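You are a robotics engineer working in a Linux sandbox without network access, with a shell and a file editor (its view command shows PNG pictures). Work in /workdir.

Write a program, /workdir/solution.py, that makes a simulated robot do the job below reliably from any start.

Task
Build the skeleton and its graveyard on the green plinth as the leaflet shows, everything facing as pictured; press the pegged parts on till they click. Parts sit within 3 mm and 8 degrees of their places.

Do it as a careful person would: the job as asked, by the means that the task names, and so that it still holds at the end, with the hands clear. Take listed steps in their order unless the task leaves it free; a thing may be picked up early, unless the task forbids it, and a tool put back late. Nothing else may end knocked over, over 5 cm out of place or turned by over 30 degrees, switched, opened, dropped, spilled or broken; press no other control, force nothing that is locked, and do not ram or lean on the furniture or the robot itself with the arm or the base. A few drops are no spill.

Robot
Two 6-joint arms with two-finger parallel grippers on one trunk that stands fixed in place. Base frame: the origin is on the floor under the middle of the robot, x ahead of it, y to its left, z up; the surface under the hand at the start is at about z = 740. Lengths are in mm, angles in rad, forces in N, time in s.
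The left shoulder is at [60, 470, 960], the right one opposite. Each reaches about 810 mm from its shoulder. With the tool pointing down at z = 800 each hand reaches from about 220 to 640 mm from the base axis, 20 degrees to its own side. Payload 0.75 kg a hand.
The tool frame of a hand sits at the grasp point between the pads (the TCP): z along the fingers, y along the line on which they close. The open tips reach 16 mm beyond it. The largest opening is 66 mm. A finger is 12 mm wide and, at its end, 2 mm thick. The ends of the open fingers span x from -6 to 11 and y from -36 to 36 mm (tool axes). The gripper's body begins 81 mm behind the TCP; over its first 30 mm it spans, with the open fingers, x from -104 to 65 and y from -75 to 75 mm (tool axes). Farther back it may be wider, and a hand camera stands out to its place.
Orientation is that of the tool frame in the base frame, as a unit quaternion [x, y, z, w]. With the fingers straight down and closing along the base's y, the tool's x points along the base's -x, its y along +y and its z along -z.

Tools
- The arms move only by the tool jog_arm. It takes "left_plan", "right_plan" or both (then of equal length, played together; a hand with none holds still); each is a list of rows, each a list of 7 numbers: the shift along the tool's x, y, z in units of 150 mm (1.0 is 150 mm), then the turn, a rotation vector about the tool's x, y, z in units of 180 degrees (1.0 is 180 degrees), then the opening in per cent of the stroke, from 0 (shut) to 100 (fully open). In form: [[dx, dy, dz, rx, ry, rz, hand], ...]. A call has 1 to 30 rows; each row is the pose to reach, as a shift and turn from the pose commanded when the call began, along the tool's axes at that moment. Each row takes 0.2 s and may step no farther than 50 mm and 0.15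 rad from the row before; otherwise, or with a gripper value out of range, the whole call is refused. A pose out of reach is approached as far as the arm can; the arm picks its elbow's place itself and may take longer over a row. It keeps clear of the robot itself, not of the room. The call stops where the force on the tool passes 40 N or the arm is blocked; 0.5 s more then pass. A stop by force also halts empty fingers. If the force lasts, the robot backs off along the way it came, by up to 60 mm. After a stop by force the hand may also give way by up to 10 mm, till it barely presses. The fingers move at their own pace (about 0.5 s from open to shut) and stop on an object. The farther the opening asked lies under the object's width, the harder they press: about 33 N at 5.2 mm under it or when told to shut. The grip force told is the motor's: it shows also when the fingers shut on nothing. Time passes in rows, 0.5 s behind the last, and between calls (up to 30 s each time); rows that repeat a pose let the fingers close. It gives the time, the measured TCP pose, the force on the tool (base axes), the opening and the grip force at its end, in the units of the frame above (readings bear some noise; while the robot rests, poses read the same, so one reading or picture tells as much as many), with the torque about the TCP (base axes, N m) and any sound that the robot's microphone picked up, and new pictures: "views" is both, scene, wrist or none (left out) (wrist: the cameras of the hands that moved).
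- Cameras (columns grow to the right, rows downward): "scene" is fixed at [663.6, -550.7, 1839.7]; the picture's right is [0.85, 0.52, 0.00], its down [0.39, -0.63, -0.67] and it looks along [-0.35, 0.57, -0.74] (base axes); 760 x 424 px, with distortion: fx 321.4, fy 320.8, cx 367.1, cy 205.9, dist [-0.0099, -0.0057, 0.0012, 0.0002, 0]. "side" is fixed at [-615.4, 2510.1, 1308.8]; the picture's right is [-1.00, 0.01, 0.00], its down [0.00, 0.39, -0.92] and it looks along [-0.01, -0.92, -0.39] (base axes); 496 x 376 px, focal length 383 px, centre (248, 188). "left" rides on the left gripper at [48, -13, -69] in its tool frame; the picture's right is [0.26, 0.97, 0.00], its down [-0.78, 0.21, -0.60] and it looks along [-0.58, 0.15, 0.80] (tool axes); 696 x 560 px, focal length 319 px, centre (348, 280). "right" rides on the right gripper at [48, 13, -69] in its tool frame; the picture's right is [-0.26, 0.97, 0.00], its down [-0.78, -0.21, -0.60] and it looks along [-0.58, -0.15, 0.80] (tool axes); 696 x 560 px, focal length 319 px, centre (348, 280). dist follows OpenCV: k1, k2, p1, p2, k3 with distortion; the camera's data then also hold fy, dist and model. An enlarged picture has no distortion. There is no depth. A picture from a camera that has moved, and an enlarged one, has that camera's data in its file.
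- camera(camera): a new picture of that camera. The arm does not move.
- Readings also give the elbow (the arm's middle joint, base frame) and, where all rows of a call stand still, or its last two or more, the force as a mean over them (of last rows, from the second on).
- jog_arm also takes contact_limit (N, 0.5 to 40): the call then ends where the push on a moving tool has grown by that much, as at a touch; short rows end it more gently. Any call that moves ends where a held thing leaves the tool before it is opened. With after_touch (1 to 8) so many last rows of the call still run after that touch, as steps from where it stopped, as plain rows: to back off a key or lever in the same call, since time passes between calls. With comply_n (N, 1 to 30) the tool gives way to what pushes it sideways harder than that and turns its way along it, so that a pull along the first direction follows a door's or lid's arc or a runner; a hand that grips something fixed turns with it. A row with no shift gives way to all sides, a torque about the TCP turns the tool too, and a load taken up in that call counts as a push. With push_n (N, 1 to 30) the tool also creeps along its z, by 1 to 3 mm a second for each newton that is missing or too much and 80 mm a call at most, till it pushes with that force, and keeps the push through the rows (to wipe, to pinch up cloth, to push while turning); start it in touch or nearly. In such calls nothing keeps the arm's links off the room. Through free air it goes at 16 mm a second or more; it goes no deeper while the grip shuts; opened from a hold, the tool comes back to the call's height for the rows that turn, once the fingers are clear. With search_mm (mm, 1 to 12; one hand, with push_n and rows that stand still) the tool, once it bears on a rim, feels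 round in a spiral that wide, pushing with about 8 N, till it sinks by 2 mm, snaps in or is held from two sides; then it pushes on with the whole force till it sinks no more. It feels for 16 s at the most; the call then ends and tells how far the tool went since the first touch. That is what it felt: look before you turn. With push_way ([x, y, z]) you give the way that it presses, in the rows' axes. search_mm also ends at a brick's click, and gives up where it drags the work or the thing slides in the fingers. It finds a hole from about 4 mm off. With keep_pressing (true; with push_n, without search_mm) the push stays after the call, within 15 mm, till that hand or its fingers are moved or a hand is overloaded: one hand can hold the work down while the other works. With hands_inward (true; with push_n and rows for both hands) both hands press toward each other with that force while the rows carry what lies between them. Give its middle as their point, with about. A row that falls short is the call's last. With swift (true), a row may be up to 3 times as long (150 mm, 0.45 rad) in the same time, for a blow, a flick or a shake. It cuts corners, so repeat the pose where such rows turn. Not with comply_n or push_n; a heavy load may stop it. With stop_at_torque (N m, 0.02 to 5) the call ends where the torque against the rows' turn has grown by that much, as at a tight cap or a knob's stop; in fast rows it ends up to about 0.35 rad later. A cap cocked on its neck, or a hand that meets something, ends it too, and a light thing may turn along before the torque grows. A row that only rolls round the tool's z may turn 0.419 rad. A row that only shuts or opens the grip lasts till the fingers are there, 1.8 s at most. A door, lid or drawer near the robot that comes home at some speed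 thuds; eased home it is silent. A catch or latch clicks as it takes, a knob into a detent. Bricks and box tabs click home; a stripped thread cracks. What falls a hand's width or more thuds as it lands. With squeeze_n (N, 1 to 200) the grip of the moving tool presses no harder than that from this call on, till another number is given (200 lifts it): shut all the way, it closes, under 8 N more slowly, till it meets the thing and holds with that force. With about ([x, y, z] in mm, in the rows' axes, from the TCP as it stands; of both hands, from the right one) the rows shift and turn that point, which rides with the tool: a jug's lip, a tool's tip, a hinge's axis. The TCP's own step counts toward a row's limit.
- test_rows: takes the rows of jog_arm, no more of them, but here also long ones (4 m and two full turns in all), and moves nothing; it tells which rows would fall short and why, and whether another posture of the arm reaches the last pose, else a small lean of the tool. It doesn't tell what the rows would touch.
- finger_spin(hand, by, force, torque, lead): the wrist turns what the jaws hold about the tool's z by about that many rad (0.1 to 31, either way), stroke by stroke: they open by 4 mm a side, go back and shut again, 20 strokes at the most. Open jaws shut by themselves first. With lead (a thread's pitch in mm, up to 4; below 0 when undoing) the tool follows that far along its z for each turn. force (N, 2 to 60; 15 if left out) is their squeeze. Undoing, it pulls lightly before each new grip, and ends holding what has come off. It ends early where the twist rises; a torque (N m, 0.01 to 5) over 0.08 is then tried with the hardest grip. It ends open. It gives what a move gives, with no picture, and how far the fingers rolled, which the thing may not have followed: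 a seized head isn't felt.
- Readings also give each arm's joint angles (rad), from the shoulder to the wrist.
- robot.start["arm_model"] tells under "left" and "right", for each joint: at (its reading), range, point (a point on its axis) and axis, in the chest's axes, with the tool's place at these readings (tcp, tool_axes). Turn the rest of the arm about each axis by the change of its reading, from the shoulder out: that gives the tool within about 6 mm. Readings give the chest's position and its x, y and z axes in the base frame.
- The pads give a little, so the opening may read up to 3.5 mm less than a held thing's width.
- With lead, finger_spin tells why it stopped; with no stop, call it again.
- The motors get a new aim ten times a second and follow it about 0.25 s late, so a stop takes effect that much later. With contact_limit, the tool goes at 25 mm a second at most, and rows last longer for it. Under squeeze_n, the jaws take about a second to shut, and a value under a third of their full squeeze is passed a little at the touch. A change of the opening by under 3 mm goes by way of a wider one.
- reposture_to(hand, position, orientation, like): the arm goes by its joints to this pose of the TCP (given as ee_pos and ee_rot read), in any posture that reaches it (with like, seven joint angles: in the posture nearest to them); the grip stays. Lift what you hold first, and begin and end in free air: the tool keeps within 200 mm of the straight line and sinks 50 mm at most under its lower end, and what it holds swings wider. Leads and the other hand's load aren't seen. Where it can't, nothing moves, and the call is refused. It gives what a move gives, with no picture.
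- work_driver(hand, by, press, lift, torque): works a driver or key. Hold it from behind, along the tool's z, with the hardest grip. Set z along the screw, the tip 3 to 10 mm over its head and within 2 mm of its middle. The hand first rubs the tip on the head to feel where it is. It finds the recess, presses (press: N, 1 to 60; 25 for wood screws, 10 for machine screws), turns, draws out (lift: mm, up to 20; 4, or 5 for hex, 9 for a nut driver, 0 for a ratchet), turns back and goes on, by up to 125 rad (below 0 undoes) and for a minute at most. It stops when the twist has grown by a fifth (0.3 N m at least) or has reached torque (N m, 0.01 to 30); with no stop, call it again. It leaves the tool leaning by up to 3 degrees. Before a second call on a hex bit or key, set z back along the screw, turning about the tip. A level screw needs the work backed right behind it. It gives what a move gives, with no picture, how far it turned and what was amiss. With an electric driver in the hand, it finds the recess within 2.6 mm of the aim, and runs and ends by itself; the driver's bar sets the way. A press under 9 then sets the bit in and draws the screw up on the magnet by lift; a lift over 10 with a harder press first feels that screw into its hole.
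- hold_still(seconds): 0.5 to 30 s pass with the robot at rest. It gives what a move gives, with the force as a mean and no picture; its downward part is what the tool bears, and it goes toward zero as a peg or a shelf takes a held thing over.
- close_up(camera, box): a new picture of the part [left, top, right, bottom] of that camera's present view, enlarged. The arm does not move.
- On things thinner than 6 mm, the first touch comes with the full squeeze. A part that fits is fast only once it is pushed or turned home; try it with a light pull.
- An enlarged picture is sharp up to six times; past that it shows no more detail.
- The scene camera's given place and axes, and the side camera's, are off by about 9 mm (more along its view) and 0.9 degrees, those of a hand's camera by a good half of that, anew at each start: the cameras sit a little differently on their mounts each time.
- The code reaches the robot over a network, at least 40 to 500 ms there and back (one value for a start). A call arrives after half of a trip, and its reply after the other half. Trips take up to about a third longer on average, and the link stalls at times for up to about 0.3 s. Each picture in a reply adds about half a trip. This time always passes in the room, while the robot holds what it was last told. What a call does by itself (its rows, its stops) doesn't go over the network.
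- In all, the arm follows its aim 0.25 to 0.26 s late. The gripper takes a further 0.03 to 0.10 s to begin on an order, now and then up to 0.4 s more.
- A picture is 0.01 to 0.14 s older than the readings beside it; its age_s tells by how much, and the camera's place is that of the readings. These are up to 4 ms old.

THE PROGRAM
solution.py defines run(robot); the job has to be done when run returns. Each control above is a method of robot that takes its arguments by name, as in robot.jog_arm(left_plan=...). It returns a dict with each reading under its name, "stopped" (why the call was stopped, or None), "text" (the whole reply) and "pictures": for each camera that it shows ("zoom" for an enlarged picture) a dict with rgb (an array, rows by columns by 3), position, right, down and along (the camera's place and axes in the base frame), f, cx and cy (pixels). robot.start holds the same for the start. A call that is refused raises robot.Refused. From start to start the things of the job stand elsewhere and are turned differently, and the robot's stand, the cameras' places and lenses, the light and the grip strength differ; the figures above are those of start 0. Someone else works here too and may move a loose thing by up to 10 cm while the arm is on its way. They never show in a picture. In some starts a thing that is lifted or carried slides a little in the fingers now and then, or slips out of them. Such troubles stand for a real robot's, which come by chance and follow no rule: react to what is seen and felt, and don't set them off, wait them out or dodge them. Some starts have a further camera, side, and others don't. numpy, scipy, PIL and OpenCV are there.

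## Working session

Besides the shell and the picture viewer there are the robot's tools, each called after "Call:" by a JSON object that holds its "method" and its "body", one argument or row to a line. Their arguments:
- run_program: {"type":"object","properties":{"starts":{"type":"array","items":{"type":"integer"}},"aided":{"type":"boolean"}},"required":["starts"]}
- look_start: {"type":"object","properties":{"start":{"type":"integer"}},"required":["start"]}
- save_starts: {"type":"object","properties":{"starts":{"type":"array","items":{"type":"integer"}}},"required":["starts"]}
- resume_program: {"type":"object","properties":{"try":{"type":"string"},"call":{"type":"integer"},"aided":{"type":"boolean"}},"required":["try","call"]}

Start 0 reads:
clock: 0.0
left_ee_pos: [329.2, 130.1, 1052.6]
left_ee_rot: [0.002, 1.0, 0.01, -0.007]
left_contact_force: [0.2, -0.1, 0.0]
left_wrist_torque: [-0.01, 0.02, 0.0]
left_width: 66.0
left_grip_force: 0.2
left_joint angles: [0.901, 0.276, 0.0, 1.227, 0.0, 1.662, 0.897]
left_elbow: [145.9, 361.0, 1232.0]
right_ee_pos: [326.4, -133.9, 1046.2]
right_ee_rot: [-0.003, 1.0, -0.008, -0.007]
right_contact_force: [0.1, -0.1, -0.2]
right_wrist_torque: [-0.01, 0.02, 0.01]
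right_width: 66.0
right_grip_force: 0.2
right_joint angles: [0.901, 0.255, 0.0, 1.279, 0.002, 1.628, 0.894]
right_elbow: [143.0, -365.0, 1234.8]
chest position: [0.1, -0.0, 959.9]
chest axes: [[1.0, -0.0002, 0.0], [0.0002, 1.0, 0.0], [0.0, 0.0, 1.0]]
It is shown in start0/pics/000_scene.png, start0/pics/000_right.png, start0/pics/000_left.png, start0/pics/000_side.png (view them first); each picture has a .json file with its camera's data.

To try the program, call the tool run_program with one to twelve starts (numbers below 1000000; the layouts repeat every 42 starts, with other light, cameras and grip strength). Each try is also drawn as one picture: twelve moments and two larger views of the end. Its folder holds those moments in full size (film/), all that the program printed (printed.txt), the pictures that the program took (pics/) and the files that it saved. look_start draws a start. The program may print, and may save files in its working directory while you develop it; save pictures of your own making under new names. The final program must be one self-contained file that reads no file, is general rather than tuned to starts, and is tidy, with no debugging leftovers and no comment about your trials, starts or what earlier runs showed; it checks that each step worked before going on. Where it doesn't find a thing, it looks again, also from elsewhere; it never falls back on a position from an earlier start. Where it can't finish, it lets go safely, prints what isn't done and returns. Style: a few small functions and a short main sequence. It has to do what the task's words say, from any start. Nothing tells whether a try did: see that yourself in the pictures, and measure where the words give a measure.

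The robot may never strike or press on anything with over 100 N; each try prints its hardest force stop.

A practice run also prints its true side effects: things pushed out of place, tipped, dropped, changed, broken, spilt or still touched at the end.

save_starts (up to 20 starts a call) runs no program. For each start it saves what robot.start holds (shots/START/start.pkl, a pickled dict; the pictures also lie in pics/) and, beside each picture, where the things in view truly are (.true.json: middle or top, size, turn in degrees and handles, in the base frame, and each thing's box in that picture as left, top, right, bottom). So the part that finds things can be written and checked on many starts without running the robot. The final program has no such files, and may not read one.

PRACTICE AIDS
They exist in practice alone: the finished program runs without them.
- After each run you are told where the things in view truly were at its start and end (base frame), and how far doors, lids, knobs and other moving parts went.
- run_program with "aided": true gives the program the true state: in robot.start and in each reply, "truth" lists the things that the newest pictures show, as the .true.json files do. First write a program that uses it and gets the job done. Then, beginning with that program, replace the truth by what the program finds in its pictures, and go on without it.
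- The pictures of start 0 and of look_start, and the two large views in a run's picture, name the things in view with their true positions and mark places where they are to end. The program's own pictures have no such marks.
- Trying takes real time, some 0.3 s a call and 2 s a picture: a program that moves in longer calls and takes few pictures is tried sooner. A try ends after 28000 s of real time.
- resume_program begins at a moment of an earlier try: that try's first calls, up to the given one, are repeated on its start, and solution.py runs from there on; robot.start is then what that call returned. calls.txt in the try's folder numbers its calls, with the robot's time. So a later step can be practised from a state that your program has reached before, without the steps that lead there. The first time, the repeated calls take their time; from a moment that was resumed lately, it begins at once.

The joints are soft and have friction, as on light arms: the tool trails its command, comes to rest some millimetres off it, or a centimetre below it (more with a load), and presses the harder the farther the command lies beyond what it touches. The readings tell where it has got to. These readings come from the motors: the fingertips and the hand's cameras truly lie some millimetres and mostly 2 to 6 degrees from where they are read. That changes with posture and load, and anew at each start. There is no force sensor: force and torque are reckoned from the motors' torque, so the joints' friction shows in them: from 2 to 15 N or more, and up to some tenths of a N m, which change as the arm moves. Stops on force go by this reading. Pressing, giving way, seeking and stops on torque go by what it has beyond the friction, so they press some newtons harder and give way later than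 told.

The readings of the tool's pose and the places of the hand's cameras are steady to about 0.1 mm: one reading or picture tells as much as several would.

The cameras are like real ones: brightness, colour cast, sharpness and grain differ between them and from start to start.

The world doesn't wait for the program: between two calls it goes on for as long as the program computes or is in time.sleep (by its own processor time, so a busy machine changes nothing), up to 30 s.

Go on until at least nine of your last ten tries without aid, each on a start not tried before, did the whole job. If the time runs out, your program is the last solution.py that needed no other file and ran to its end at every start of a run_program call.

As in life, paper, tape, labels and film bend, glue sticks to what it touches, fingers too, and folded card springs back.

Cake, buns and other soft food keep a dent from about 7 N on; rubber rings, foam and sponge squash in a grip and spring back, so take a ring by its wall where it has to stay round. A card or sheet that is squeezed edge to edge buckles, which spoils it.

```bash
cd /workdir; ls -laR . | head -50; cat start0/pics/*.json | head -150; nproc; free -g; python3 -V
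```

```text
.:
total 16
drwxr-xr-x  4 agent agent 4096 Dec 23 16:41 .
drwxr-xr-x 22 root  root  4096 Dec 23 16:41 ..
drwxr-xr-x  2 agent agent 4096 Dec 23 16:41 pics
drwxr-xr-x  3 agent agent 4096 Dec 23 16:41 start0

./pics:
total 8
drwxr-xr-x 2 agent agent 4096 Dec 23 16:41 .
drwxr-xr-x 4 agent agent 4096 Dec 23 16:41 ..

./start0:
total 12
drwxr-xr-x 3 agent agent 4096 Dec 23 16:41 .
drwxr-xr-x 4 agent agent 4096 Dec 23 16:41 ..
drwxr-xr-x 2 agent agent 4096 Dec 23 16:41 pics

./start0/pics:
total 2044
drwxr-xr-x 2 agent agent   4096 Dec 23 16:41 .
drwxr-xr-x 3 agent agent   4096 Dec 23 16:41 ..
-rw-r--r-- 1 agent agent    194 Jan  1  1970 000_left.json
-rw-r--r-- 1 agent agent 592486 Jan  1  1970 000_left.png
-rw-r--r-- 1 agent agent    198 Jan  1  1970 000_right.json
-rw-r--r-- 1 agent agent 599005 Jan  1  1970 000_right.png
-rw-r--r-- 1 agent agent    273 Jan  1  1970 000_scene.json
-rw-r--r-- 1 agent agent 541590 Jan  1  1970 000_scene.png
-rw-r--r-- 1 agent agent    192 Jan  1  1970 000_side.json
-rw-r--r-- 1 agent agent 325671 Jan  1  1970 000_side.png
{"position": [283.1, 115.7, 1123.1], "right": [-0.2534, 0.9672, 0.021], "down": [0.7853, 0.193, 0.5883], "along": [0.5649, 0.1656, -0.8084], "f": 319.1, "cx": 348.0, "cy": 280.0, "age_s": 0.039}{"position": [279.3, -120.0, 1116.0], "right": [0.2507, 0.9679, -0.0193], "down": [0.7852, -0.1917, 0.5889], "along": [0.5662, -0.1628, -0.808], "f": 319.1, "cx": 348.0, "cy": 280.0, "age_s": 0.035}{"position": [663.6, -550.7, 1839.7], "right": [0.8516, 0.5241, 0.0], "down": [0.3891, -0.6322, -0.67], "along": [-0.3512, 0.5706, -0.7424], "f": 321.4, "cx": 367.1, "cy": 205.9, "fy": 320.8, "dist": [-0.0099, -0.0057, 0.0012, 0.0002, 0], "model": "radial", "age_s": 0.018}{"position": [-615.4, 2510.1, 1308.8], "right": [-1.0, 0.0054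, 0.0], "down": [0.0021, 0.391, -0.9204], "along": [-0.005, -0.9204, -0.391], "f": 383.3, "cx": 248.0, "cy": 188.0, "age_s": 0.045}2
               total        used        free      shared  buff/cache   available
Mem:               3           0           3           0           0           3
Swap:              0           0           0
Python 3.13.15
```

View /workdir/start0/pics/000_scene.png

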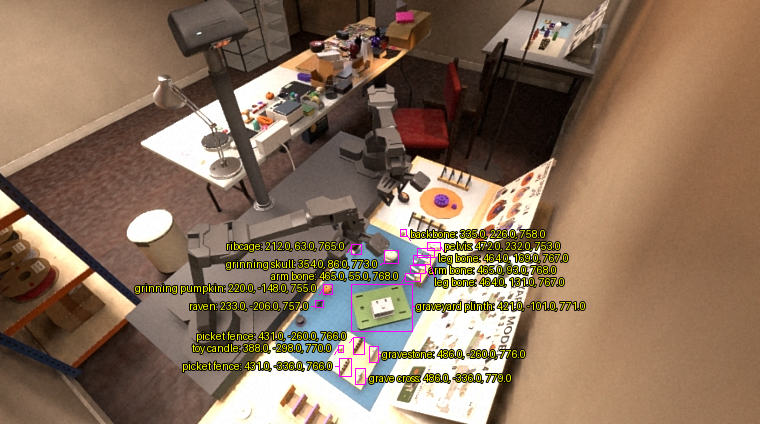

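View /workdir/start0/pics/000_right.png

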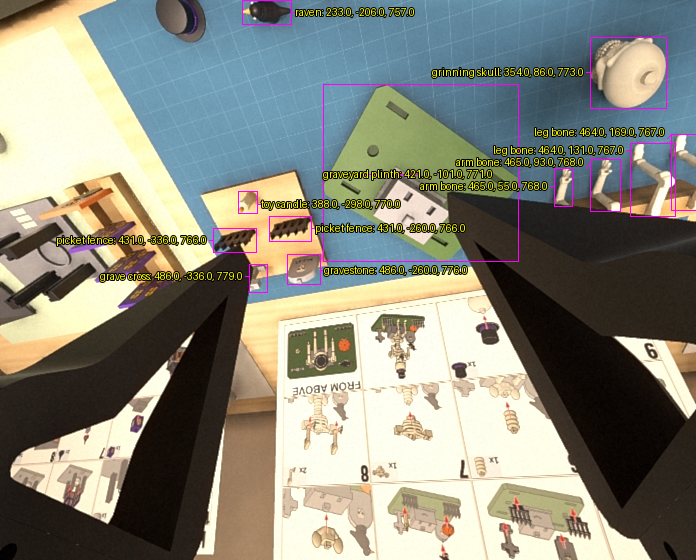

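View /workdir/start0/pics/000_left.png

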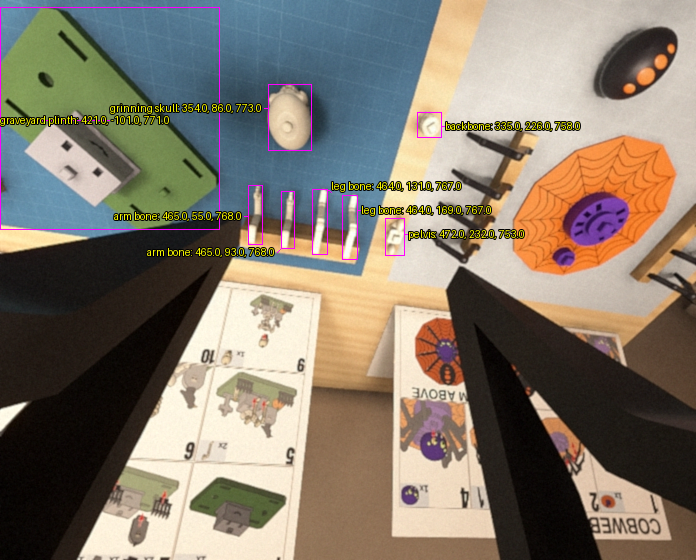

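View /workdir/start0/pics/000_side.png

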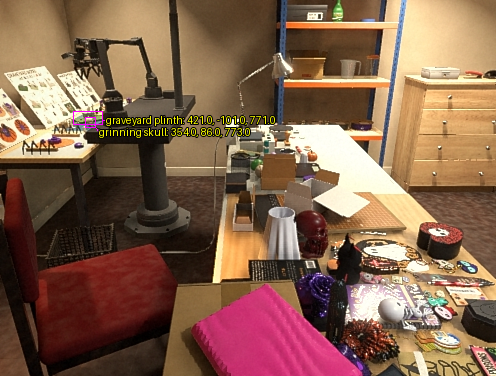

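Call:
{"method": "save_starts", "body": {
  "starts": [0,1,2,3,4,5,6,7,8,9,10,11,12,13,14,15,16,17,18,19]
}}

```text
shots/0: start.pkl, pics/000_scene.true.json, pics/000_right.true.json, pics/000_left.true.json, pics/000_side.true.json
shots/1: start.pkl, pics/000_scene.true.json, pics/000_right.true.json, pics/000_left.true.json, pics/000_side.true.json
shots/2: start.pkl, pics/000_scene.true.json, pics/000_right.true.json, pics/000_left.true.json, pics/000_side.true.json
shots/3: start.pkl, pics/000_scene.true.json, pics/000_right.true.json, pics/000_left.true.json, pics/000_side.true.json
shots/4: start.pkl, pics/000_scene.true.json, pics/000_right.true.json, pics/000_left.true.json, pics/000_side.true.json
shots/5: start.pkl, pics/000_scene.true.json, pics/000_right.true.json, pics/000_left.true.json, pics/000_side.true.json
shots/6: start.pkl, pics/000_scene.true.json, pics/000_right.true.json, pics/000_left.true.json, pics/000_side.true.json
shots/7: start.pkl, pics/000_scene.true.json, pics/000_right.true.json, pics/000_left.true.json, pics/000_side.true.json
shots/8: start.pkl, pics/000_scene.true.json, pics/000_right.true.json, pics/000_left.true.json, pics/000_side.true.json
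shots/9: start.pkl, pics/000_scene.true.json, pics/000_right.true.json, pics/000_left.true.json, pics/000_side.true.json
shots/10: start.pkl, pics/000_scene.true.json, pics/000_right.true.json, pics/000_left.true.json, pics/000_side.true.json
shots/11: start.pkl, pics/000_scene.true.json, pics/000_right.true.json, pics/000_left.true.json, pics/000_side.true.json
shots/12: start.pkl, pics/000_scene.true.json, pics/000_right.true.json, pics/000_left.true.json, pics/000_side.true.json
shots/13: start.pkl, pics/000_scene.true.json, pics/000_right.true.json, pics/000_left.true.json, pics/000_side.true.json
shots/14: start.pkl, pics/000_scene.true.json, pics/000_right.true.json, pics/000_left.true.json, pics/000_side.true.json
shots/15: start.pkl, pics/000_scene.true.json, pics/000_right.true.json, pics/000_left.true.json, pics/000_side.true.json
shots/16: start.pkl, pics/000_scene.true.json, pics/000_right.true.json, pics/000_left.true.json, pics/000_side.true.json
shots/17: start.pkl, pics/000_scene.true.json, pics/000_right.true.json, pics/000_left.true.json, pics/000_side.true.json
shots/18: start.pkl, pics/000_scene.true.json, pics/000_right.true.json, pics/000_left.true.json, pics/000_side.true.json
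shots/19: start.pkl, pics/000_scene.true.json, pics/000_right.true.json, pics/000_left.true.json, pics/000_side.true.json
```

```bash
cd /workdir; ls shots/0 shots/0/pics; cat shots/0/pics/000_scene.true.json; echo; python3 -c "
import pickle
d=pickle.load(open('shots/0/start.pkl','rb'))
for k,v in d.items():
    if k=='pictures':
        for c,p in v.items(): print(c,{a:(b.shape if hasattr(b,'shape') else b) for a,b in p.items()})
    else: print(k,':',v)
"; pip list 2>/dev/null; which gcc g++ cc clang
```

```text
shots/0:
pics
start.pkl

shots/0/pics:
000_left.json
000_left.png
000_left.true.json
000_right.json
000_right.png
000_right.true.json
000_scene.json
000_scene.png
000_scene.true.json
000_side.json
000_side.png
000_side.true.json
{"time_s": 0.0, "things": [{"name": "graveyard plinth", "centre": [421.0, -101.0, 771.0], "size": [190.0, 130.0, 62.0], "yaw": -135.0, "tilt": 0, "foot_top_z": [740.0, 802.0], "box": [351, 284, 412, 331]}, {"name": "gravestone", "centre": [486.0, -260.0, 776.0], "size": [38.0, 8.0, 67.0], "yaw": -90.0, "tilt": 0, "foot_top_z": [743.0, 810.0], "box": [369, 346, 378, 362]}, {"name": "grave cross", "centre": [486.0, -336.0, 779.0], "size": [38.0, 8.0, 72.0], "yaw": -90.0, "tilt": 0, "foot_top_z": [743.0, 815.0], "box": [355, 368, 365, 384]}, {"name": "picket fence", "centre": [431.0, -260.0, 766.0], "size": [48.0, 6.0, 46.0], "yaw": -90.0, "tilt": 0, "foot_top_z": [743.0, 789.0], "box": [353, 337, 364, 354]}, {"name": "picket fence", "centre": [431.0, -336.0, 766.0], "size": [48.0, 6.0, 46.0], "yaw": -90.0, "tilt": 0, "foot_top_z": [743.0, 789.0], "box": [339, 358, 351, 376]}, {"name": "toy candle", "centre": [388.0, -298.0, 770.0], "size": [12.0, 12.0, 54.0], "yaw": -90.0, "tilt": 0, "foot_top_z": [743.0, 797.0], "box": [338, 345, 343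, 352]}, {"name": "leg bone", "centre": [464.0, 169.0, 767.0], "size": [64.0, 8.0, 54.0], "yaw": 180.0, "tilt": 0, "foot_top_z": [740.0, 794.0], "box": [417, 248, 434, 257]}, {"name": "arm bone", "centre": [465.0, 93.0, 768.0], "size": [60.0, 8.0, 44.0], "yaw": 180.0, "tilt": 4, "foot_top_z": [744.0, 792.0], "box": [410, 265, 425, 273]}, {"name": "leg bone", "centre": [464.0, 131.0, 767.0], "size": [64.0, 8.0, 54.0], "yaw": 180.0, "tilt": 0, "foot_top_z": [740.0, 794.0], "box": [413, 255, 430, 264]}, {"name": "arm bone", "centre": [465.0, 55.0, 768.0], "size": [60.0, 8.0, 44.0], "yaw": 180.0, "tilt": 4, "foot_top_z": [744.0, 792.0], "box": [405, 273, 420, 281]}, {"name": "grinning pumpkin", "centre": [220.0, -148.0, 755.0], "size": [34.0, 34.0, 29.0], "yaw": 99.0, "tilt": 0, "foot_top_z": [740.0, 769.0], "box": [323, 284, 332, 294]}, {"name": "raven", "centre": [233.0, -206.0, 757.0], "size": [32.0, 16.0, 35.0], "yaw": 78.0, "tilt": 0, "foot_top_z": [740.0, 775.0], "box": [315, 300, 323, 307]}, {"name": "pelvis", "centre": [472.0, 232.0, 753.0], "size": [53.0, 19.0, 27.0], "yaw": 179.0, "tilt": 0, "foot_top_z": [740.0, 767.0], "box": [427, 242, 440, 250]}, {"name": "backbone", "centre": [335.0, 226.0, 758.0], "size": [20.0, 20.0, 36.0], "yaw": -136.0, "tilt": 0, "foot_top_z": [740.0, 776.0], "box": [400, 229, 406, 236]}, {"name": "ribcage", "centre": [212.0, 63.0, 765.0], "size": [83.0, 33.0, 51.0], "yaw": -77.0, "tilt": 0, "foot_top_z": [740.0, 791.0], "box": [351, 244, 361, 254]}, {"name": "grinning skull", "centre": [354.0, 86.0, 773.0], "size": [40.0, 52.0, 66.0], "yaw": -74.0, "tilt": 0, "foot_top_z": [740.0, 806.0], "box": [384, 250, 398, 263]}]}
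stopped : None
text : clock: 0.0
left_ee_pos: [329.2, 130.1, 1052.6]
left_ee_rot: [0.002, 1.0, 0.01, -0.007]
left_contact_force: [0.2, -0.1, 0.0]
left_wrist_torque: [-0.01, 0.02, 0.0]
left_width: 66.0
left_grip_force: 0.2
left_joint angles: [0.901, 0.276, 0.0, 1.227, 0.0, 1.662, 0.897]
left_elbow: [145.9, 361.0, 1232.0]
right_ee_pos: [326.4, -133.9, 1046.2]
right_ee_rot: [-0.003, 1.0, -0.008, -0.007]
right_contact_force: [0.1, -0.1, -0.2]
right_wrist_torque: [-0.01, 0.02, 0.01]
right_width: 66.0
right_grip_force: 0.2
right_joint angles: [0.901, 0.255, 0.0, 1.279, 0.002, 1.628, 0.894]
right_elbow: [143.0, -365.0, 1234.8]
chest position: [0.1, -0.0, 959.9]
chest axes: [[1.0, -0.0002, 0.0], [0.0002, 1.0, 0.0], [0.0, 0.0, 1.0]]
clock : 0.0
left_ee_pos : [329.2, 130.1, 1052.6]
left_ee_rot : [0.002, 1.0, 0.01, -0.007]
left_contact_force : [0.2, -0.1, 0.0]
left_wrist_torque : [-0.01, 0.02, 0.0]
left_width : 66.0
left_grip_force : 0.2
left_joint angles : [0.901, 0.276, 0.0, 1.227, 0.0, 1.662, 0.897]
left_elbow : [145.9, 361.0, 1232.0]
right_ee_pos : [326.4, -133.9, 1046.2]
right_ee_rot : [-0.003, 1.0, -0.008, -0.007]
right_contact_force : [0.1, -0.1, -0.2]
right_wrist_torque : [-0.01, 0.02, 0.01]
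right_width : 66.0
right_grip_force : 0.2
right_joint angles : [0.901, 0.255, 0.0, 1.279, 0.002, 1.628, 0.894]
right_elbow : [143.0, -365.0, 1234.8]
chest position : [0.1, -0.0, 959.9]
chest axes : [[1.0, -0.0002, 0.0], [0.0002, 1.0, 0.0], [0.0, 0.0, 1.0]]
scene {'position': (3,), 'right': (3,), 'down': (3,), 'along': (3,), 'f': 321.4, 'cx': 367.1, 'cy': 205.9, 'fy': 320.8, 'dist': (5,), 'model': 'radial', 'age_s': 0.018, 'rgb': (424, 760, 3)}
right {'position': (3,), 'right': (3,), 'down': (3,), 'along': (3,), 'f': 319.1, 'cx': 348.0, 'cy': 280.0, 'age_s': 0.035, 'rgb': (560, 696, 3)}
left {'position': (3,), 'right': (3,), 'down': (3,), 'along': (3,), 'f': 319.1, 'cx': 348.0, 'cy': 280.0, 'age_s': 0.039, 'rgb': (560, 696, 3)}
side {'position': (3,), 'right': (3,), 'down': (3,), 'along': (3,), 'f': 383.3, 'cx': 248.0, 'cy': 188.0, 'age_s': 0.045, 'rgb': (376, 496, 3)}
arm_model : {'left': {'at': [0.90076, 0.27629, 0.0, 1.22766, 0.00017, 1.6612, 0.8971], 'range': [[-3.05433, 3.05433], [-1.81514, 1.22173], [0.0, 0.0], [0.03491, 3.10669], [-3.05433, 3.05433], [-1.8326, 2.19911], [-3.05433, 3.05433]], 'point': [[60.0, 470.0, -48.0], [60.0, 470.0, 0.0], [60.0, 470.0, 0.0], [146.4, 360.9, 272.4], [270.3, 204.5, 285.7], [332.3, 126.3, 292.4], [330.7, 128.3, 187.7]], 'axis': [[0.0, 0.0, -1.0], [0.7838, 0.621, 0.0], [0.0, 0.0, 0.0], [0.7838, 0.621, 0.0], [-0.6196, 0.7821, -0.0667], [0.7838, 0.621, -0.0002], [0.0149, -0.0185, 0.9997]], 'slides': [False, False, False, False, False, False, False], 'tcp': [329.4, 130.0, 92.7], 'tool_axes': [[-0.9999, 0.0027, 0.0141], [0.003, 0.9998, 0.0184], [-0.0141, 0.0185, -0.9997]]}, 'right': {'at': [0.90007, 0.25552, 0.0, 1.27933, 0.00122, 1.62787, 0.89448], 'range': [[-3.05433, 3.05433], [-1.81514, 1.22173], [0.0, 0.0], [0.03491, 3.10669], [-3.05433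, 3.05433], [-1.8326, 2.19911], [-3.05433, 3.05433]], 'point': [[60.0, -470.0, -48.1], [60.0, -470.0, 0.0], [60.0, -470.0, 0.0], [142.9, -365.4, 275.2], [267.2, -208.9, 282.4], [329.3, -130.6, 285.9], [327.8, -132.2, 181.2]], 'axis': [[0.0, 0.0, 1.0], [-0.7834, 0.6215, 0.0], [0.0, 0.0, 0.0], [-0.7834, 0.6215, 0.0], [0.6211, 0.7829, 0.0358], [-0.7834, 0.6215, 0.0013], [-0.0142, -0.0158, -0.9998]], 'slides': [False, False, False, False, False, False, False], 'tcp': [326.5, -133.7, 86.2], 'tool_axes': [[-0.9999, -0.0049, 0.0134], [-0.0051, 0.9999, -0.0158], [-0.0134, -0.0158, -0.9998]]}}which: no gcc in (/usr/local/sbin:/usr/local/bin:/usr/sbin:/usr/bin:/sbin:/bin)
which: no g++ in (/usr/local/sbin:/usr/local/bin:/usr/sbin:/usr/bin:/sbin:/bin)
which: no cc in (/usr/local/sbin:/usr/local/bin:/usr/sbin:/usr/bin:/sbin:/bin)
which: no clang in (/usr/local/sbin:/usr/local/bin:/usr/sbin:/usr/bin:/sbin:/bin)
```

Call:
{"method": "save_starts", "body": {
  "starts": [20,21,22,23,24,25,26,27,28,29,30,31,32,33,34,35,36,37,38,39]
}}

```text
shots/20: start.pkl, pics/000_scene.true.json, pics/000_right.true.json, pics/000_left.true.json, pics/000_side.true.json
shots/21: start.pkl, pics/000_scene.true.json, pics/000_right.true.json, pics/000_left.true.json, pics/000_side.true.json
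shots/22: start.pkl, pics/000_scene.true.json, pics/000_right.true.json, pics/000_left.true.json, pics/000_side.true.json
shots/23: start.pkl, pics/000_scene.true.json, pics/000_right.true.json, pics/000_left.true.json, pics/000_side.true.json
shots/24: start.pkl, pics/000_scene.true.json, pics/000_right.true.json, pics/000_left.true.json, pics/000_side.true.json
shots/25: start.pkl, pics/000_scene.true.json, pics/000_right.true.json, pics/000_left.true.json, pics/000_side.true.json
shots/26: start.pkl, pics/000_scene.true.json, pics/000_right.true.json, pics/000_left.true.json, pics/000_side.true.json
shots/27: start.pkl, pics/000_scene.true.json, pics/000_right.true.json, pics/000_left.true.json, pics/000_side.true.json
shots/28: start.pkl, pics/000_scene.true.json, pics/000_right.true.json, pics/000_left.true.json, pics/000_side.true.json
shots/29: start.pkl, pics/000_scene.true.json, pics/000_right.true.json, pics/000_left.true.json, pics/000_side.true.json
shots/30: start.pkl, pics/000_scene.true.json, pics/000_right.true.json, pics/000_left.true.json, pics/000_side.true.json
shots/31: start.pkl, pics/000_scene.true.json, pics/000_right.true.json, pics/000_left.true.json, pics/000_side.true.json
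shots/32: start.pkl, pics/000_scene.true.json, pics/000_right.true.json, pics/000_left.true.json, pics/000_side.true.json
shots/33: start.pkl, pics/000_scene.true.json, pics/000_right.true.json, pics/000_left.true.json, pics/000_side.true.json
shots/34: start.pkl, pics/000_scene.true.json, pics/000_right.true.json, pics/000_left.true.json, pics/000_side.true.json
shots/35: start.pkl, pics/000_scene.true.json, pics/000_right.true.json, pics/000_left.true.json, pics/000_side.true.json
shots/36: start.pkl, pics/000_scene.true.json, pics/000_right.true.json, pics/000_left.true.json, pics/000_side.true.json
shots/37: start.pkl, pics/000_scene.true.json, pics/000_right.true.json, pics/000_left.true.json, pics/000_side.true.json
shots/38: start.pkl, pics/000_scene.true.json, pics/000_right.true.json, pics/000_left.true.json, pics/000_side.true.json
shots/39: start.pkl, pics/000_scene.true.json, pics/000_right.true.json, pics/000_left.true.json, pics/000_side.true.json
```

Call:
{"method": "save_starts", "body": {
  "starts": [40,41,42,43,44,45,84,85]
}}

```text
shots/40: start.pkl, pics/000_scene.true.json, pics/000_right.true.json, pics/000_left.true.json, pics/000_side.true.json
shots/41: start.pkl, pics/000_scene.true.json, pics/000_right.true.json, pics/000_left.true.json, pics/000_side.true.json
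shots/42: start.pkl, pics/000_scene.true.json, pics/000_right.true.json, pics/000_left.true.json, pics/000_side.true.json
shots/43: start.pkl, pics/000_scene.true.json, pics/000_right.true.json, pics/000_left.true.json, pics/000_side.true.json
shots/44: start.pkl, pics/000_scene.true.json, pics/000_right.true.json, pics/000_left.true.json, pics/000_side.true.json
shots/45: start.pkl, pics/000_scene.true.json, pics/000_right.true.json, pics/000_left.true.json, pics/000_side.true.json
shots/84: start.pkl, pics/000_scene.true.json, pics/000_right.true.json, pics/000_left.true.json, pics/000_side.true.json
shots/85: start.pkl, pics/000_scene.true.json, pics/000_right.true.json, pics/000_left.true.json, pics/000_side.true.json
```

```bash
cd /workdir; python3 - <<'E'
import json,glob
for s in list(range(46))+[84,85]:
    T={}
    for c in ['scene','left','right','side']:
        try: d=json.load(open(f'shots/{s}/pics/000_{c}.true.json'))
        except: continue
        for t in d['things']:
            T[(t['name'],tuple(t['centre']))]=t
    print('==',s,len(T))
    print('  '+'; '.join(f"{k[0].split()[-1] if 'bone' not in k[0] else k[0].split()[0]} {int(k[1][0])},{int(k[1][1])},{int(t['foot_top_z'][0])} y{int(t['yaw'])}" for k,t in sorted(T.items())))
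E
python3 -c "
import numpy,scipy,cv2,PIL;print(numpy.__version__,scipy.__version__,cv2.__version__,PIL.__version__)"; python3 -c "import matplotlib" ; python3 -c "import torch"; python3 -c "import numba"; python3 -c "import sklearn"
```

```text
== 0 16
  arm 465,55,744 y180; arm 465,93,744 y180; backbone 335,226,740 y-136; cross 486,-336,743 y-90; gravestone 486,-260,743 y-90; plinth 421,-101,740 y-135; pumpkin 220,-148,740 y99; skull 354,86,740 y-74; leg 464,131,740 y180; leg 464,169,740 y180; pelvis 472,232,740 y179; fence 431,-336,743 y-90; fence 431,-260,743 y-90; raven 233,-206,740 y78; ribcage 212,63,740 y-77; candle 388,-298,743 y-90
== 1 16
  arm 465,155,744 y180; arm 465,193,744 y180; backbone 535,311,740 y-128; cross 486,-236,743 y-90; gravestone 486,-160,743 y-90; plinth 381,11,740 y-88; pumpkin 254,-100,740 y39; skull 313,220,740 y42; leg 464,231,740 y180; leg 464,269,740 y180; pelvis 499,23,740 y60; fence 431,-236,743 y-90; fence 431,-160,743 y-90; raven 341,145,740 y-92; ribcage 351,309,740 y-139; candle 388,-198,743 y-90
== 2 16
  arm 465,5,744 y180; arm 465,43,744 y180; backbone 329,102,740 y114; cross 486,-386,743 y-90; gravestone 486,-310,743 y-90; plinth 427,-137,740 y-17; pumpkin 241,-274,740 y-2; skull 251,-195,740 y134; leg 464,81,740 y180; leg 464,119,740 y180; pelvis 379,163,740 y-72; fence 431,-386,743 y-90; fence 431,-310,743 y-90; raven 259,-83,740 y-163; ribcage 257,68,740 y-90; candle 388,-348,743 y-90
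== 3 16
  arm 465,105,744 y180; arm 465,143,744 y180; backbone 266,161,740 y-122; cross 486,-286,743 y-90; gravestone 486,-210,743 y-90; plinth 407,-29,740 y-94; pumpkin 533,-120,740 y156; skull 533,40,740 y139; leg 464,181,740 y180; leg 464,219,740 y180; pelvis 261,50,740 y-37; fence 431,-286,743 y-90; fence 431,-210,743 y-90; raven 291,-95,740 y-146; ribcage 360,181,740 y5; candle 388,-248,743 y-90
== 4 16
  arm 515,105,744 y180; arm 515,143,744 y180; backbone 475,255,740 y-4; cross 536,-286,743 y-90; gravestone 536,-210,743 y-90; plinth 487,-53,740 y-76; pumpkin 599,-352,740 y-78; skull 422,119,740 y88; leg 514,181,740 y180; leg 514,219,740 y180; pelvis 328,-77,740 y101; fence 481,-286,743 y-90; fence 481,-210,743 y-90; raven 351,-11,740 y-162; ribcage 390,265,740 y-101; candle 438,-248,743 y-90
== 5 16
  arm 515,205,744 y180; arm 515,243,744 y180; backbone 509,381,740 y-164; cross 536,-186,743 y-90; gravestone 536,-110,743 y-90; plinth 518,32,740 y1; pumpkin 584,-135,740 y175; skull 579,157,740 y22; leg 514,281,740 y180; leg 514,319,740 y180; pelvis 356,173,740 y115; fence 481,-186,743 y-90; fence 481,-110,743 y-90; raven 347,16,740 y-103; ribcage 395,333,740 y97; candle 438,-148,743 y-90
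== 6 16
  arm 515,5,744 y180; arm 515,43,744 y180; backbone 553,-107,740 y-12; cross 536,-386,743 y-90; gravestone 536,-310,743 y-90; plinth 451,-143,740 y-90; pumpkin 295,-235,740 y32; skull 432,39,740 y28; leg 514,81,740 y180; leg 514,119,740 y180; pelvis 347,-152,740 y89; fence 481,-386,743 y-90; fence 481,-310,743 y-90; raven 589,-453,740 y-5; ribcage 295,158,740 y156; candle 438,-348,743 y-90
== 7 16
  arm 515,55,744 y180; arm 515,93,744 y180; backbone 600,68,740 y-179; cross 536,-336,743 y-90; gravestone 536,-260,743 y-90; plinth 518,-120,740 y10; pumpkin 266,-348,740 y83; skull 367,-62,740 y-147; leg 514,131,740 y180; leg 514,169,740 y180; pelvis 280,215,740 y76; fence 481,-336,743 y-90; fence 481,-260,743 y-90; raven 542,7,740 y74; ribcage 322,121,740 y-168; candle 438,-298,743 y-90
== 8 16
  arm 465,5,744 y180; arm 465,43,744 y180; backbone 356,74,740 y-123; cross 486,-386,743 y-90; gravestone 486,-310,743 y-90; plinth 401,-143,740 y-90; pumpkin 325,-415,740 y142; skull 511,-54,740 y-165; leg 464,81,740 y-180; leg 464,119,740 y180; fence 431,-386,743 y-90; fence 431,-310,743 y-90; raven 282,-234,740 y166; ribcage 272,6,740 y66; hat 536,-500,740 y27; candle 388,-348,743 y-90
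== 9 16
  arm 465,55,744 y180; arm 465,93,744 y180; backbone 539,96,740 y-35; cross 486,-336,743 y-90; gravestone 486,-260,743 y-90; plinth 443,-93,740 y-25; pumpkin 592,-378,740 y115; skull 371,69,740 y138; leg 464,131,740 y180; leg 464,169,740 y180; pelvis 374,163,740 y-29; fence 431,-336,743 y-90; fence 431,-260,743 y-90; raven 551,-272,740 y-140; ribcage 273,-7,740 y56; candle 388,-298,743 y-90
== 10 16
  arm 515,105,744 y180; arm 515,143,744 y180; backbone 349,-23,740 y-116; cross 536,-286,743 y-90; gravestone 536,-210,743 y-90; plinth 506,-23,740 y-95; pumpkin 289,-299,740 y119; skull 381,75,740 y83; leg 514,181,740 y180; leg 514,219,740 y180; pelvis 396,185,740 y52; fence 481,-286,743 y-90; fence 481,-210,743 y-90; raven 423,-171,740 y-128; ribcage 468,271,740 y158; candle 438,-248,743 y-90
== 11 16
  arm 465,55,744 y180; arm 465,93,744 y180; backbone 466,219,740 y-117; cross 486,-336,743 y-90; gravestone 486,-260,743 y-90; plinth 442,-68,740 y-27; pumpkin 289,-355,740 y166; skull 351,101,740 y13; leg 464,131,740 y180; leg 464,169,740 y180; pelvis 285,-54,740 y-38; fence 431,-336,743 y-90; fence 431,-260,743 y-90; ribcage 289,203,740 y-107; hat 529,-399,740 y178; candle 388,-298,743 y-90
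== 12 16
  arm 565,105,744 y180; arm 565,143,744 y180; backbone 616,313,740 y114; cross 586,-286,743 y-90; gravestone 586,-210,743 y-90; plinth 512,-76,740 y175; pumpkin 352,-282,740 y-179; skull 417,-221,740 y-123; leg 564,181,740 y180; leg 564,219,740 y180; pelvis 448,172,740 y-33; fence 531,-286,743 y-90; fence 531,-210,743 y-90; raven 300,-133,740 y-161; ribcage 454,259,740 y77; candle 488,-248,743 y-90
== 13 16
  arm 465,55,744 y180; arm 465,93,744 y180; backbone 404,243,740 y-85; cross 486,-336,743 y-90; gravestone 486,-260,743 y-90; plinth 394,-99,740 y85; pumpkin 546,-393,740 y149; skull 521,-44,740 y-174; leg 464,131,740 y180; leg 464,169,740 y180; pelvis 244,187,740 y156; fence 431,-336,743 y-90; fence 431,-260,743 y-90; raven 213,-282,740 y-20; ribcage 336,100,740 y16; candle 388,-298,743 y-90
== 14 16
  arm 515,55,744 y180; arm 515,93,744 y180; backbone 344,168,740 y-1; cross 536,-336,743 y-90; gravestone 536,-260,743 y-90; plinth 457,-106,740 y-104; pumpkin 314,-201,740 y176; skull 405,52,740 y126; leg 514,131,740 y180; leg 514,169,740 y180; pelvis 342,116,740 y86; fence 481,-336,743 y-90; fence 481,-260,743 y-90; raven 294,-393,740 y46; ribcage 274,214,740 y66; candle 438,-298,743 y-90
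== 15 16
  arm 465,55,744 y180; arm 465,93,744 y180; backbone 608,198,740 y-74; cross 486,-336,743 y-90; gravestone 486,-260,743 y-90; plinth 397,-74,740 y-92; pumpkin 256,-49,740 y104; skull 365,192,740 y152; leg 464,131,740 y180; leg 464,169,740 y180; pelvis 258,-121,740 y-115; fence 431,-336,743 y-90; fence 431,-260,743 y-90; raven 534,-73,740 y-116; ribcage 272,101,740 y112; candle 388,-298,743 y-90
== 16 16
  arm 515,55,744 y180; arm 515,93,744 y180; backbone 541,26,740 y-92; cross 536,-336,743 y-90; gravestone 536,-260,743 y-90; plinth 495,-104,740 y-95; pumpkin 340,-209,740 y-137; skull 430,94,740 y43; leg 514,131,740 y-180; leg 514,169,740 y180; pelvis 286,-23,740 y-61; fence 481,-336,743 y-90; fence 481,-260,743 y-90; raven 359,-130,740 y111; ribcage 252,71,740 y-80; candle 438,-298,743 y-90
== 17 16
  arm 465,55,744 y180; arm 465,93,744 y180; backbone 447,234,740 y10; cross 486,-336,743 y-90; gravestone 486,-260,743 y-90; plinth 404,-114,740 y89; pumpkin 547,-400,740 y153; skull 377,68,740 y-107; leg 464,131,740 y180; leg 464,169,740 y180; pelvis 233,121,740 y-18; fence 431,-336,743 y-90; fence 431,-260,743 y-90; ribcage 270,192,740 y31; hat 274,-169,740 y-91; candle 388,-298,743 y-90
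== 18 16
  arm 515,55,744 y180; arm 515,93,744 y180; backbone 590,176,740 y112; cross 536,-336,743 y-90; gravestone 536,-260,743 y-90; plinth 532,-88,740 y-99; pumpkin 344,-204,740 y-177; skull 362,113,740 y-103; leg 514,131,740 y180; leg 514,169,740 y180; pelvis 374,-58,740 y150; fence 481,-336,743 y-90; fence 481,-260,743 y-90; raven 286,-151,740 y179; ribcage 346,207,740 y-22; candle 438,-298,743 y-90
== 19 16
  arm 465,55,744 y180; arm 465,93,744 y180; backbone 409,201,740 y178; cross 486,-336,743 y-90; gravestone 486,-260,743 y-90; plinth 405,-118,740 y-81; pumpkin 301,-413,740 y108; skull 539,-105,740 y-37; leg 464,131,740 y180; leg 464,169,740 y180; pelvis 366,31,740 y73; fence 431,-336,743 y-90; fence 431,-260,743 y-90; raven 198,-145,740 y-144; ribcage 267,94,740 y-104; candle 388,-298,743 y-90
== 20 16
  arm 465,105,744 y180; arm 465,143,744 y180; backbone 371,224,740 y10; cross 486,-286,743 y-90; gravestone 486,-210,743 y-90; plinth 394,-19,740 y-88; pumpkin 526,-367,740 y-16; skull 514,16,740 y67; leg 464,181,740 y180; leg 464,219,740 y180; pelvis 283,47,740 y54; fence 431,-286,743 y-90; fence 431,-210,743 y-90; raven 501,-145,740 y-120; ribcage 228,258,740 y-96; candle 388,-248,743 y-90
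== 21 16
  arm 515,55,744 y180; arm 515,93,744 y180; backbone 591,-2,740 y-144; cross 536,-336,743 y-90; gravestone 536,-260,743 y-90; plinth 472,-108,740 y-88; pumpkin 281,-269,740 y-67; skull 322,28,740 y87; leg 514,131,740 y-180; leg 514,169,740 y180; pelvis 307,136,740 y43; fence 481,-336,743 y-90; fence 481,-260,743 y-90; raven 308,-119,740 y164; ribcage 280,229,740 y63; hat 351,-169,740 y93
== 22 16
  arm 465,55,744 y180; arm 465,93,744 y180; backbone 491,-87,740 y-134; cross 486,-336,743 y-90; gravestone 486,-260,743 y-90; plinth 376,-114,740 y103; pumpkin 253,-238,740 y151; skull 386,160,740 y167; leg 464,131,740 y180; leg 464,169,740 y180; pelvis 374,57,740 y1; fence 431,-336,743 y-90; fence 431,-260,743 y-90; raven 243,-98,740 y175; ribcage 273,75,740 y-51; candle 388,-298,743 y-90
== 23 16
  arm 465,55,744 y180; arm 465,93,744 y180; backbone 270,181,740 y-6; cross 486,-336,743 y-90; gravestone 486,-260,743 y-90; plinth 409,-81,740 y-85; pumpkin 550,-344,740 y-180; skull 528,-125,740 y-24; leg 464,131,740 y180; leg 464,169,740 y180; pelvis 280,113,740 y77; fence 431,-336,743 y-90; fence 431,-260,743 y-90; raven 248,-333,740 y-50; ribcage 375,103,740 y-71; candle 388,-298,743 y-90
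== 24 16
  arm 465,-45,744 y180; arm 465,-7,744 y180; backbone 366,143,740 y-18; cross 486,-436,743 y-90; gravestone 486,-360,743 y-90; plinth 310,-193,740 y-1; pumpkin 546,-511,740 y90; skull 347,42,740 y72; leg 464,31,740 y180; leg 464,69,740 y180; pelvis 246,76,740 y-67; fence 431,-436,743 y-90; fence 431,-360,743 y-90; raven 271,-34,740 y73; ribcage 535,157,740 y121; candle 388,-398,743 y-90
== 25 16
  arm 465,-45,744 y180; arm 465,-7,744 y180; backbone 286,169,740 y-57; cross 486,-436,743 y-90; gravestone 486,-360,743 y-90; plinth 380,-175,740 y-82; pumpkin 301,-363,740 y-36; skull 375,-24,740 y-101; leg 464,31,740 y180; leg 464,69,740 y180; pelvis 377,80,740 y-167; fence 431,-436,743 y-90; fence 431,-360,743 y-90; raven 237,-246,740 y-13; ribcage 248,34,740 y-80; candle 388,-398,743 y-90
== 26 16
  arm 465,55,744 y180; arm 465,93,744 y180; backbone 207,146,740 y-151; cross 486,-336,743 y-90; gravestone 486,-260,743 y-90; plinth 413,-110,740 y-86; pumpkin 355,-391,740 y-109; skull 532,265,740 y-107; leg 464,131,740 y180; leg 464,169,740 y180; pelvis 271,104,740 y165; fence 431,-336,743 y-90; fence 431,-260,743 y-90; raven 280,-70,740 y20; ribcage 271,251,740 y179; candle 388,-298,743 y-90
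== 27 16
  arm 465,55,744 y180; arm 465,93,744 y180; backbone 330,176,740 y116; cross 486,-336,743 y-90; gravestone 486,-260,743 y-90; plinth 414,-112,740 y172; pumpkin 250,-320,740 y-21; skull 516,239,740 y27; leg 464,131,740 y180; leg 464,169,740 y180; pelvis 378,41,740 y-121; fence 431,-336,743 y-90; fence 431,-260,743 y-90; raven 337,-385,740 y-117; ribcage 252,31,740 y-10; candle 388,-298,743 y-90
== 28 16
  arm 515,-45,744 y180; arm 515,-7,744 y180; backbone 240,45,740 y-160; cross 536,-436,743 y-90; gravestone 536,-360,743 y-90; plinth 475,-214,740 y-85; pumpkin 310,-317,740 y127; skull 357,-144,740 y98; leg 514,31,740 y180; leg 514,69,740 y180; pelvis 405,-3,740 y-28; fence 481,-436,743 y-90; fence 481,-360,743 y-90; raven 306,-234,740 y-128; ribcage 315,-21,740 y-26; candle 438,-398,743 y-90
== 29 16
  arm 465,55,744 y180; arm 465,93,744 y180; backbone 294,197,740 y-107; cross 486,-336,743 y-90; gravestone 486,-260,743 y-90; plinth 400,-126,740 y179; pumpkin 280,-351,740 y68; skull 398,4,740 y157; leg 464,131,740 y-180; leg 464,169,740 y180; pelvis 535,36,740 y-92; fence 431,-336,743 y-90; fence 431,-260,743 y-90; raven 334,2,740 y66; ribcage 366,115,740 y-170; candle 388,-298,743 y-90
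== 30 16
  arm 465,5,744 y180; arm 465,43,744 y180; backbone 402,48,740 y-163; cross 486,-386,743 y-90; gravestone 486,-310,743 y-90; plinth 269,-83,740 y96; pumpkin 517,-463,740 y22; skull 420,162,740 y-82; leg 464,81,740 y-180; leg 464,119,740 y180; pelvis 513,-182,740 y45; fence 431,-386,743 y-90; fence 431,-310,743 y-90; raven 266,-368,740 y-152; ribcage 325,121,740 y-36; candle 388,-348,743 y-90
== 31 16
  arm 465,-45,744 y180; arm 465,-7,744 y180; backbone 389,9,740 y-174; cross 486,-436,743 y-90; gravestone 486,-360,743 y-90; plinth 427,-159,740 y178; pumpkin 277,-382,740 y-30; skull 312,-31,740 y-174; leg 464,31,740 y180; leg 464,69,740 y180; pelvis 537,-44,740 y-69; fence 431,-436,743 y-90; fence 431,-360,743 y-90; raven 262,-283,740 y7; ribcage 339,113,740 y-141; candle 388,-398,743 y-90
== 32 16
  arm 515,5,744 y180; arm 515,43,744 y180; backbone 484,165,740 y127; cross 536,-386,743 y-90; gravestone 536,-310,743 y-90; plinth 496,-141,740 y-22; pumpkin 294,-432,740 y-36; skull 426,104,740 y58; leg 514,81,740 y180; leg 514,119,740 y180; pelvis 312,-106,740 y-110; fence 481,-386,743 y-90; fence 481,-310,743 y-90; raven 312,-283,740 y17; ribcage 307,96,740 y-82; candle 438,-348,743 y-90
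== 33 16
  arm 465,5,744 y180; arm 465,43,744 y180; backbone 536,58,740 y-172; cross 486,-386,743 y-90; gravestone 486,-310,743 y-90; plinth 436,-131,740 y-144; pumpkin 586,-417,740 y172; skull 266,-23,740 y175; leg 464,81,740 y-180; leg 464,119,740 y180; fence 431,-386,743 y-90; fence 431,-310,743 y-90; ribcage 327,165,740 y-121; leg 338,260,740 y-90; hat 251,-249,740 y-24; candle 388,-348,743 y-90
== 34 16
  arm 465,105,744 y180; arm 465,143,744 y180; backbone 551,165,740 y-102; cross 486,-286,743 y-90; gravestone 486,-210,743 y-90; plinth 456,-33,740 y123; pumpkin 282,-284,740 y81; skull 287,102,740 y-108; leg 464,181,740 y180; leg 464,219,740 y180; fence 431,-286,743 y-90; fence 431,-210,743 y-90; raven 300,-199,740 y-147; ribcage 329,191,740 y-24; hat 308,-16,740 y-114; candle 388,-248,743 y-90
== 35 16
  arm 515,205,744 y180; arm 515,243,744 y180; backbone 408,379,740 y42; cross 536,-186,743 y-90; gravestone 536,-110,743 y-90; plinth 339,-110,740 y-85; pumpkin 463,-11,740 y-129; skull 590,142,740 y4; leg 514,281,740 y180; leg 514,319,740 y180; pelvis 442,224,740 y57; fence 481,-186,743 y-90; fence 481,-110,743 y-90; raven 375,-266,740 y-180; ribcage 585,423,740 y-84; candle 438,-148,743 y-90
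== 36 16
  arm 515,5,744 y180; arm 515,43,744 y180; backbone 492,-40,740 y-59; cross 536,-386,743 y-90; gravestone 536,-310,743 y-90; plinth 481,-149,740 y1; pumpkin 558,-471,740 y110; skull 396,8,740 y-173; leg 514,81,740 y-180; leg 514,119,740 y180; pelvis 533,177,740 y32; fence 481,-386,743 y-90; fence 481,-310,743 y-90; raven 338,-6,740 y90; ribcage 307,151,740 y-55; candle 438,-348,743 y-90
== 37 16
  arm 465,-45,744 y180; arm 465,-7,744 y180; backbone 285,-224,740 y29; cross 486,-436,743 y-90; gravestone 486,-360,743 y-90; plinth 428,-169,740 y-81; pumpkin 555,-423,740 y-154; skull 273,-87,740 y56; leg 464,31,740 y180; leg 464,69,740 y180; pelvis 394,77,740 y-88; fence 431,-436,743 y-90; fence 431,-360,743 y-90; raven 261,-400,740 y70; ribcage 327,39,740 y-91; candle 388,-398,743 y-90
== 38 16
  arm 515,55,744 y180; arm 515,93,744 y180; backbone 366,238,740 y-116; cross 536,-336,743 y-90; gravestone 536,-260,743 y-90; plinth 513,-155,740 y0; pumpkin 369,-396,740 y-66; skull 289,96,740 y-40; leg 514,131,740 y-180; leg 514,169,740 y180; pelvis 464,-7,740 y69; fence 481,-336,743 y-90; fence 481,-260,743 y-90; raven 352,-123,740 y58; ribcage 495,221,740 y-179; candle 438,-298,743 y-90
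== 39 16
  arm 465,55,744 y180; arm 465,93,744 y180; backbone 461,232,740 y23; cross 486,-336,743 y-90; gravestone 486,-260,743 y-90; plinth 411,-73,740 y166; pumpkin 257,-355,740 y-178; skull 336,109,740 y-77; leg 464,131,740 y-180; leg 464,169,740 y180; pelvis 316,195,740 y31; fence 431,-336,743 y-90; fence 431,-260,743 y-90; raven 530,-239,740 y-93; ribcage 241,215,740 y-70; candle 388,-298,743 y-90
== 40 16
  arm 465,-45,744 y180; arm 465,-7,744 y180; backbone 342,108,740 y-154; cross 486,-436,743 y-90; gravestone 486,-360,743 y-90; plinth 394,-214,740 y-91; pumpkin 269,-301,740 y-154; skull 315,36,740 y106; leg 464,31,740 y180; leg 464,69,740 y180; pelvis 502,-177,740 y-52; fence 431,-436,743 y-90; fence 431,-360,743 y-90; raven 399,-57,740 y40; ribcage 317,-72,740 y166; candle 388,-398,743 y-90
== 41 16
  arm 515,5,744 y180; arm 515,43,744 y180; backbone 446,41,740 y-62; cross 536,-386,743 y-90; gravestone 536,-310,743 y-90; plinth 443,-116,740 y95; pumpkin 267,-258,740 y171; skull 269,202,740 y84; leg 514,81,740 y180; leg 514,119,740 y180; pelvis 267,-63,740 y-35; fence 481,-386,743 y-90; fence 481,-310,743 y-90; raven 550,-204,740 y29; ribcage 413,106,740 y35; candle 438,-348,743 y-90
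== 42 16
  arm 465,55,744 y180; arm 465,93,744 y180; backbone 335,226,740 y-136; cross 486,-336,743 y-90; gravestone 486,-260,743 y-90; plinth 421,-101,740 y-135; pumpkin 220,-148,740 y99; skull 354,86,740 y-74; leg 464,131,740 y180; leg 464,169,740 y180; pelvis 472,232,740 y179; fence 431,-336,743 y-90; fence 431,-260,743 y-90; raven 233,-206,740 y78; ribcage 212,63,740 y-77; candle 388,-298,743 y-90
== 43 16
  arm 465,155,744 y180; arm 465,193,744 y180; backbone 535,311,740 y-128; cross 486,-236,743 y-90; gravestone 486,-160,743 y-90; plinth 381,11,740 y-88; pumpkin 254,-100,740 y39; skull 313,220,740 y42; leg 464,231,740 y180; leg 464,269,740 y180; pelvis 499,23,740 y60; fence 431,-236,743 y-90; fence 431,-160,743 y-90; raven 341,145,740 y-92; ribcage 351,309,740 y-139; candle 388,-198,743 y-90
== 44 16
  arm 465,5,744 y180; arm 465,43,744 y180; backbone 329,102,740 y114; cross 486,-386,743 y-90; gravestone 486,-310,743 y-90; plinth 427,-137,740 y-17; pumpkin 241,-274,740 y-2; skull 251,-195,740 y134; leg 464,81,740 y180; leg 464,119,740 y180; pelvis 379,163,740 y-72; fence 431,-386,743 y-90; fence 431,-310,743 y-90; raven 259,-83,740 y-163; ribcage 257,68,740 y-90; candle 388,-348,743 y-90
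== 45 16
  arm 465,105,744 y180; arm 465,143,744 y180; backbone 266,161,740 y-122; cross 486,-286,743 y-90; gravestone 486,-210,743 y-90; plinth 407,-29,740 y-94; pumpkin 533,-120,740 y156; skull 533,40,740 y139; leg 464,181,740 y180; leg 464,219,740 y180; pelvis 261,50,740 y-37; fence 431,-286,743 y-90; fence 431,-210,743 y-90; raven 291,-95,740 y-146; ribcage 360,181,740 y5; candle 388,-248,743 y-90
== 84 16
  arm 465,55,744 y180; arm 465,93,744 y180; backbone 335,227,740 y-136; cross 486,-336,743 y-90; gravestone 486,-260,743 y-90; plinth 421,-101,740 y-135; pumpkin 220,-148,740 y99; skull 354,86,740 y-74; leg 464,131,740 y-180; leg 464,169,740 y180; pelvis 472,232,740 y179; fence 431,-336,743 y-90; fence 431,-260,743 y-90; raven 233,-206,740 y79; ribcage 212,63,740 y-77; candle 388,-298,743 y-90
== 85 16
  arm 465,155,744 y180; arm 465,193,744 y180; backbone 535,311,740 y-128; cross 486,-236,743 y-90; gravestone 486,-160,743 y-90; plinth 381,11,740 y-88; pumpkin 254,-100,740 y39; skull 313,220,740 y42; leg 464,231,740 y180; leg 464,269,740 y180; pelvis 499,23,740 y60; fence 431,-236,743 y-90; fence 431,-160,743 y-90; raven 341,145,740 y-92; ribcage 351,309,740 y-139; candle 388,-198,743 y-90
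2.3.5 1.16.1 4.12.0 12.3.0Traceback (most recent call last):
  File "<string>", line 1, in <module>
    import matplotlib
ModuleNotFoundError: No module named 'matplotlib'
Traceback (most recent call last):
  File "<string>", line 1, in <module>
    import torch
ModuleNotFoundError: No module named 'torch'
Traceback (most recent call last):
  File "<string>", line 1, in <module>
    import numba
ModuleNotFoundError: No module named 'numba'
Traceback (most recent call last):
  File "<string>", line 1, in <module>
    import sklearn
ModuleNotFoundError: No module named 'sklearn'
```

```bash
cd /workdir; cat > solution.py <<'E'
import numpy as np
def run(robot):
    r=robot.close_up(camera='scene',box=[380,250,560,424]); print(r['text']); print({k:(v.shape if hasattr(v,'shape') else v) for k,v in r['pictures']['zoom'].items()})
    r=robot.close_up(camera='scene',box=[280,210,460,400]); print(r['text']); print({k:(v.shape if hasattr(v,'shape') else v) for k,v in r['pictures']['zoom'].items()})
    r=robot.close_up(camera='right',box=[270,290,570,560]); print(r['text']); print({k:(v.shape if hasattr(v,'shape') else v) for k,v in r['pictures']['zoom'].items()})
    r=robot.close_up(camera='right',box=[280,310,400,410]); print(r['text']); print({k:(v.shape if hasattr(v,'shape') else v) for k,v in r['pictures']['zoom'].items()})
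    r=robot.close_up(camera='right',box=[320,80,520,270]); print(r['text']); print({k:(v.shape if hasattr(v,'shape') else v) for k,v in r['pictures']['zoom'].items()})
    r=robot.close_up(camera='right',box=[200,170,340,300]); print(r['text']); print({k:(v.shape if hasattr(v,'shape') else v) for k,v in r['pictures']['zoom'].items()})
    r=robot.close_up(camera='left',box=[235,160,415,280]); print(r['text']); print({k:(v.shape if hasattr(v,'shape') else v) for k,v in r['pictures']['zoom'].items()})
    r=robot.jog_arm(right_plan=[[0,0,0,0,0.04*i,0,100] for i in range(1,6)],views='wrist'); print(r['text']); print(r.keys())
    r=robot.test_rows(right_plan=[[0,0,3,0,0,0,100]]); print(r)
    print([m for m in dir(robot) if not m.startswith('_')])
E
```

```text
(no output)
```

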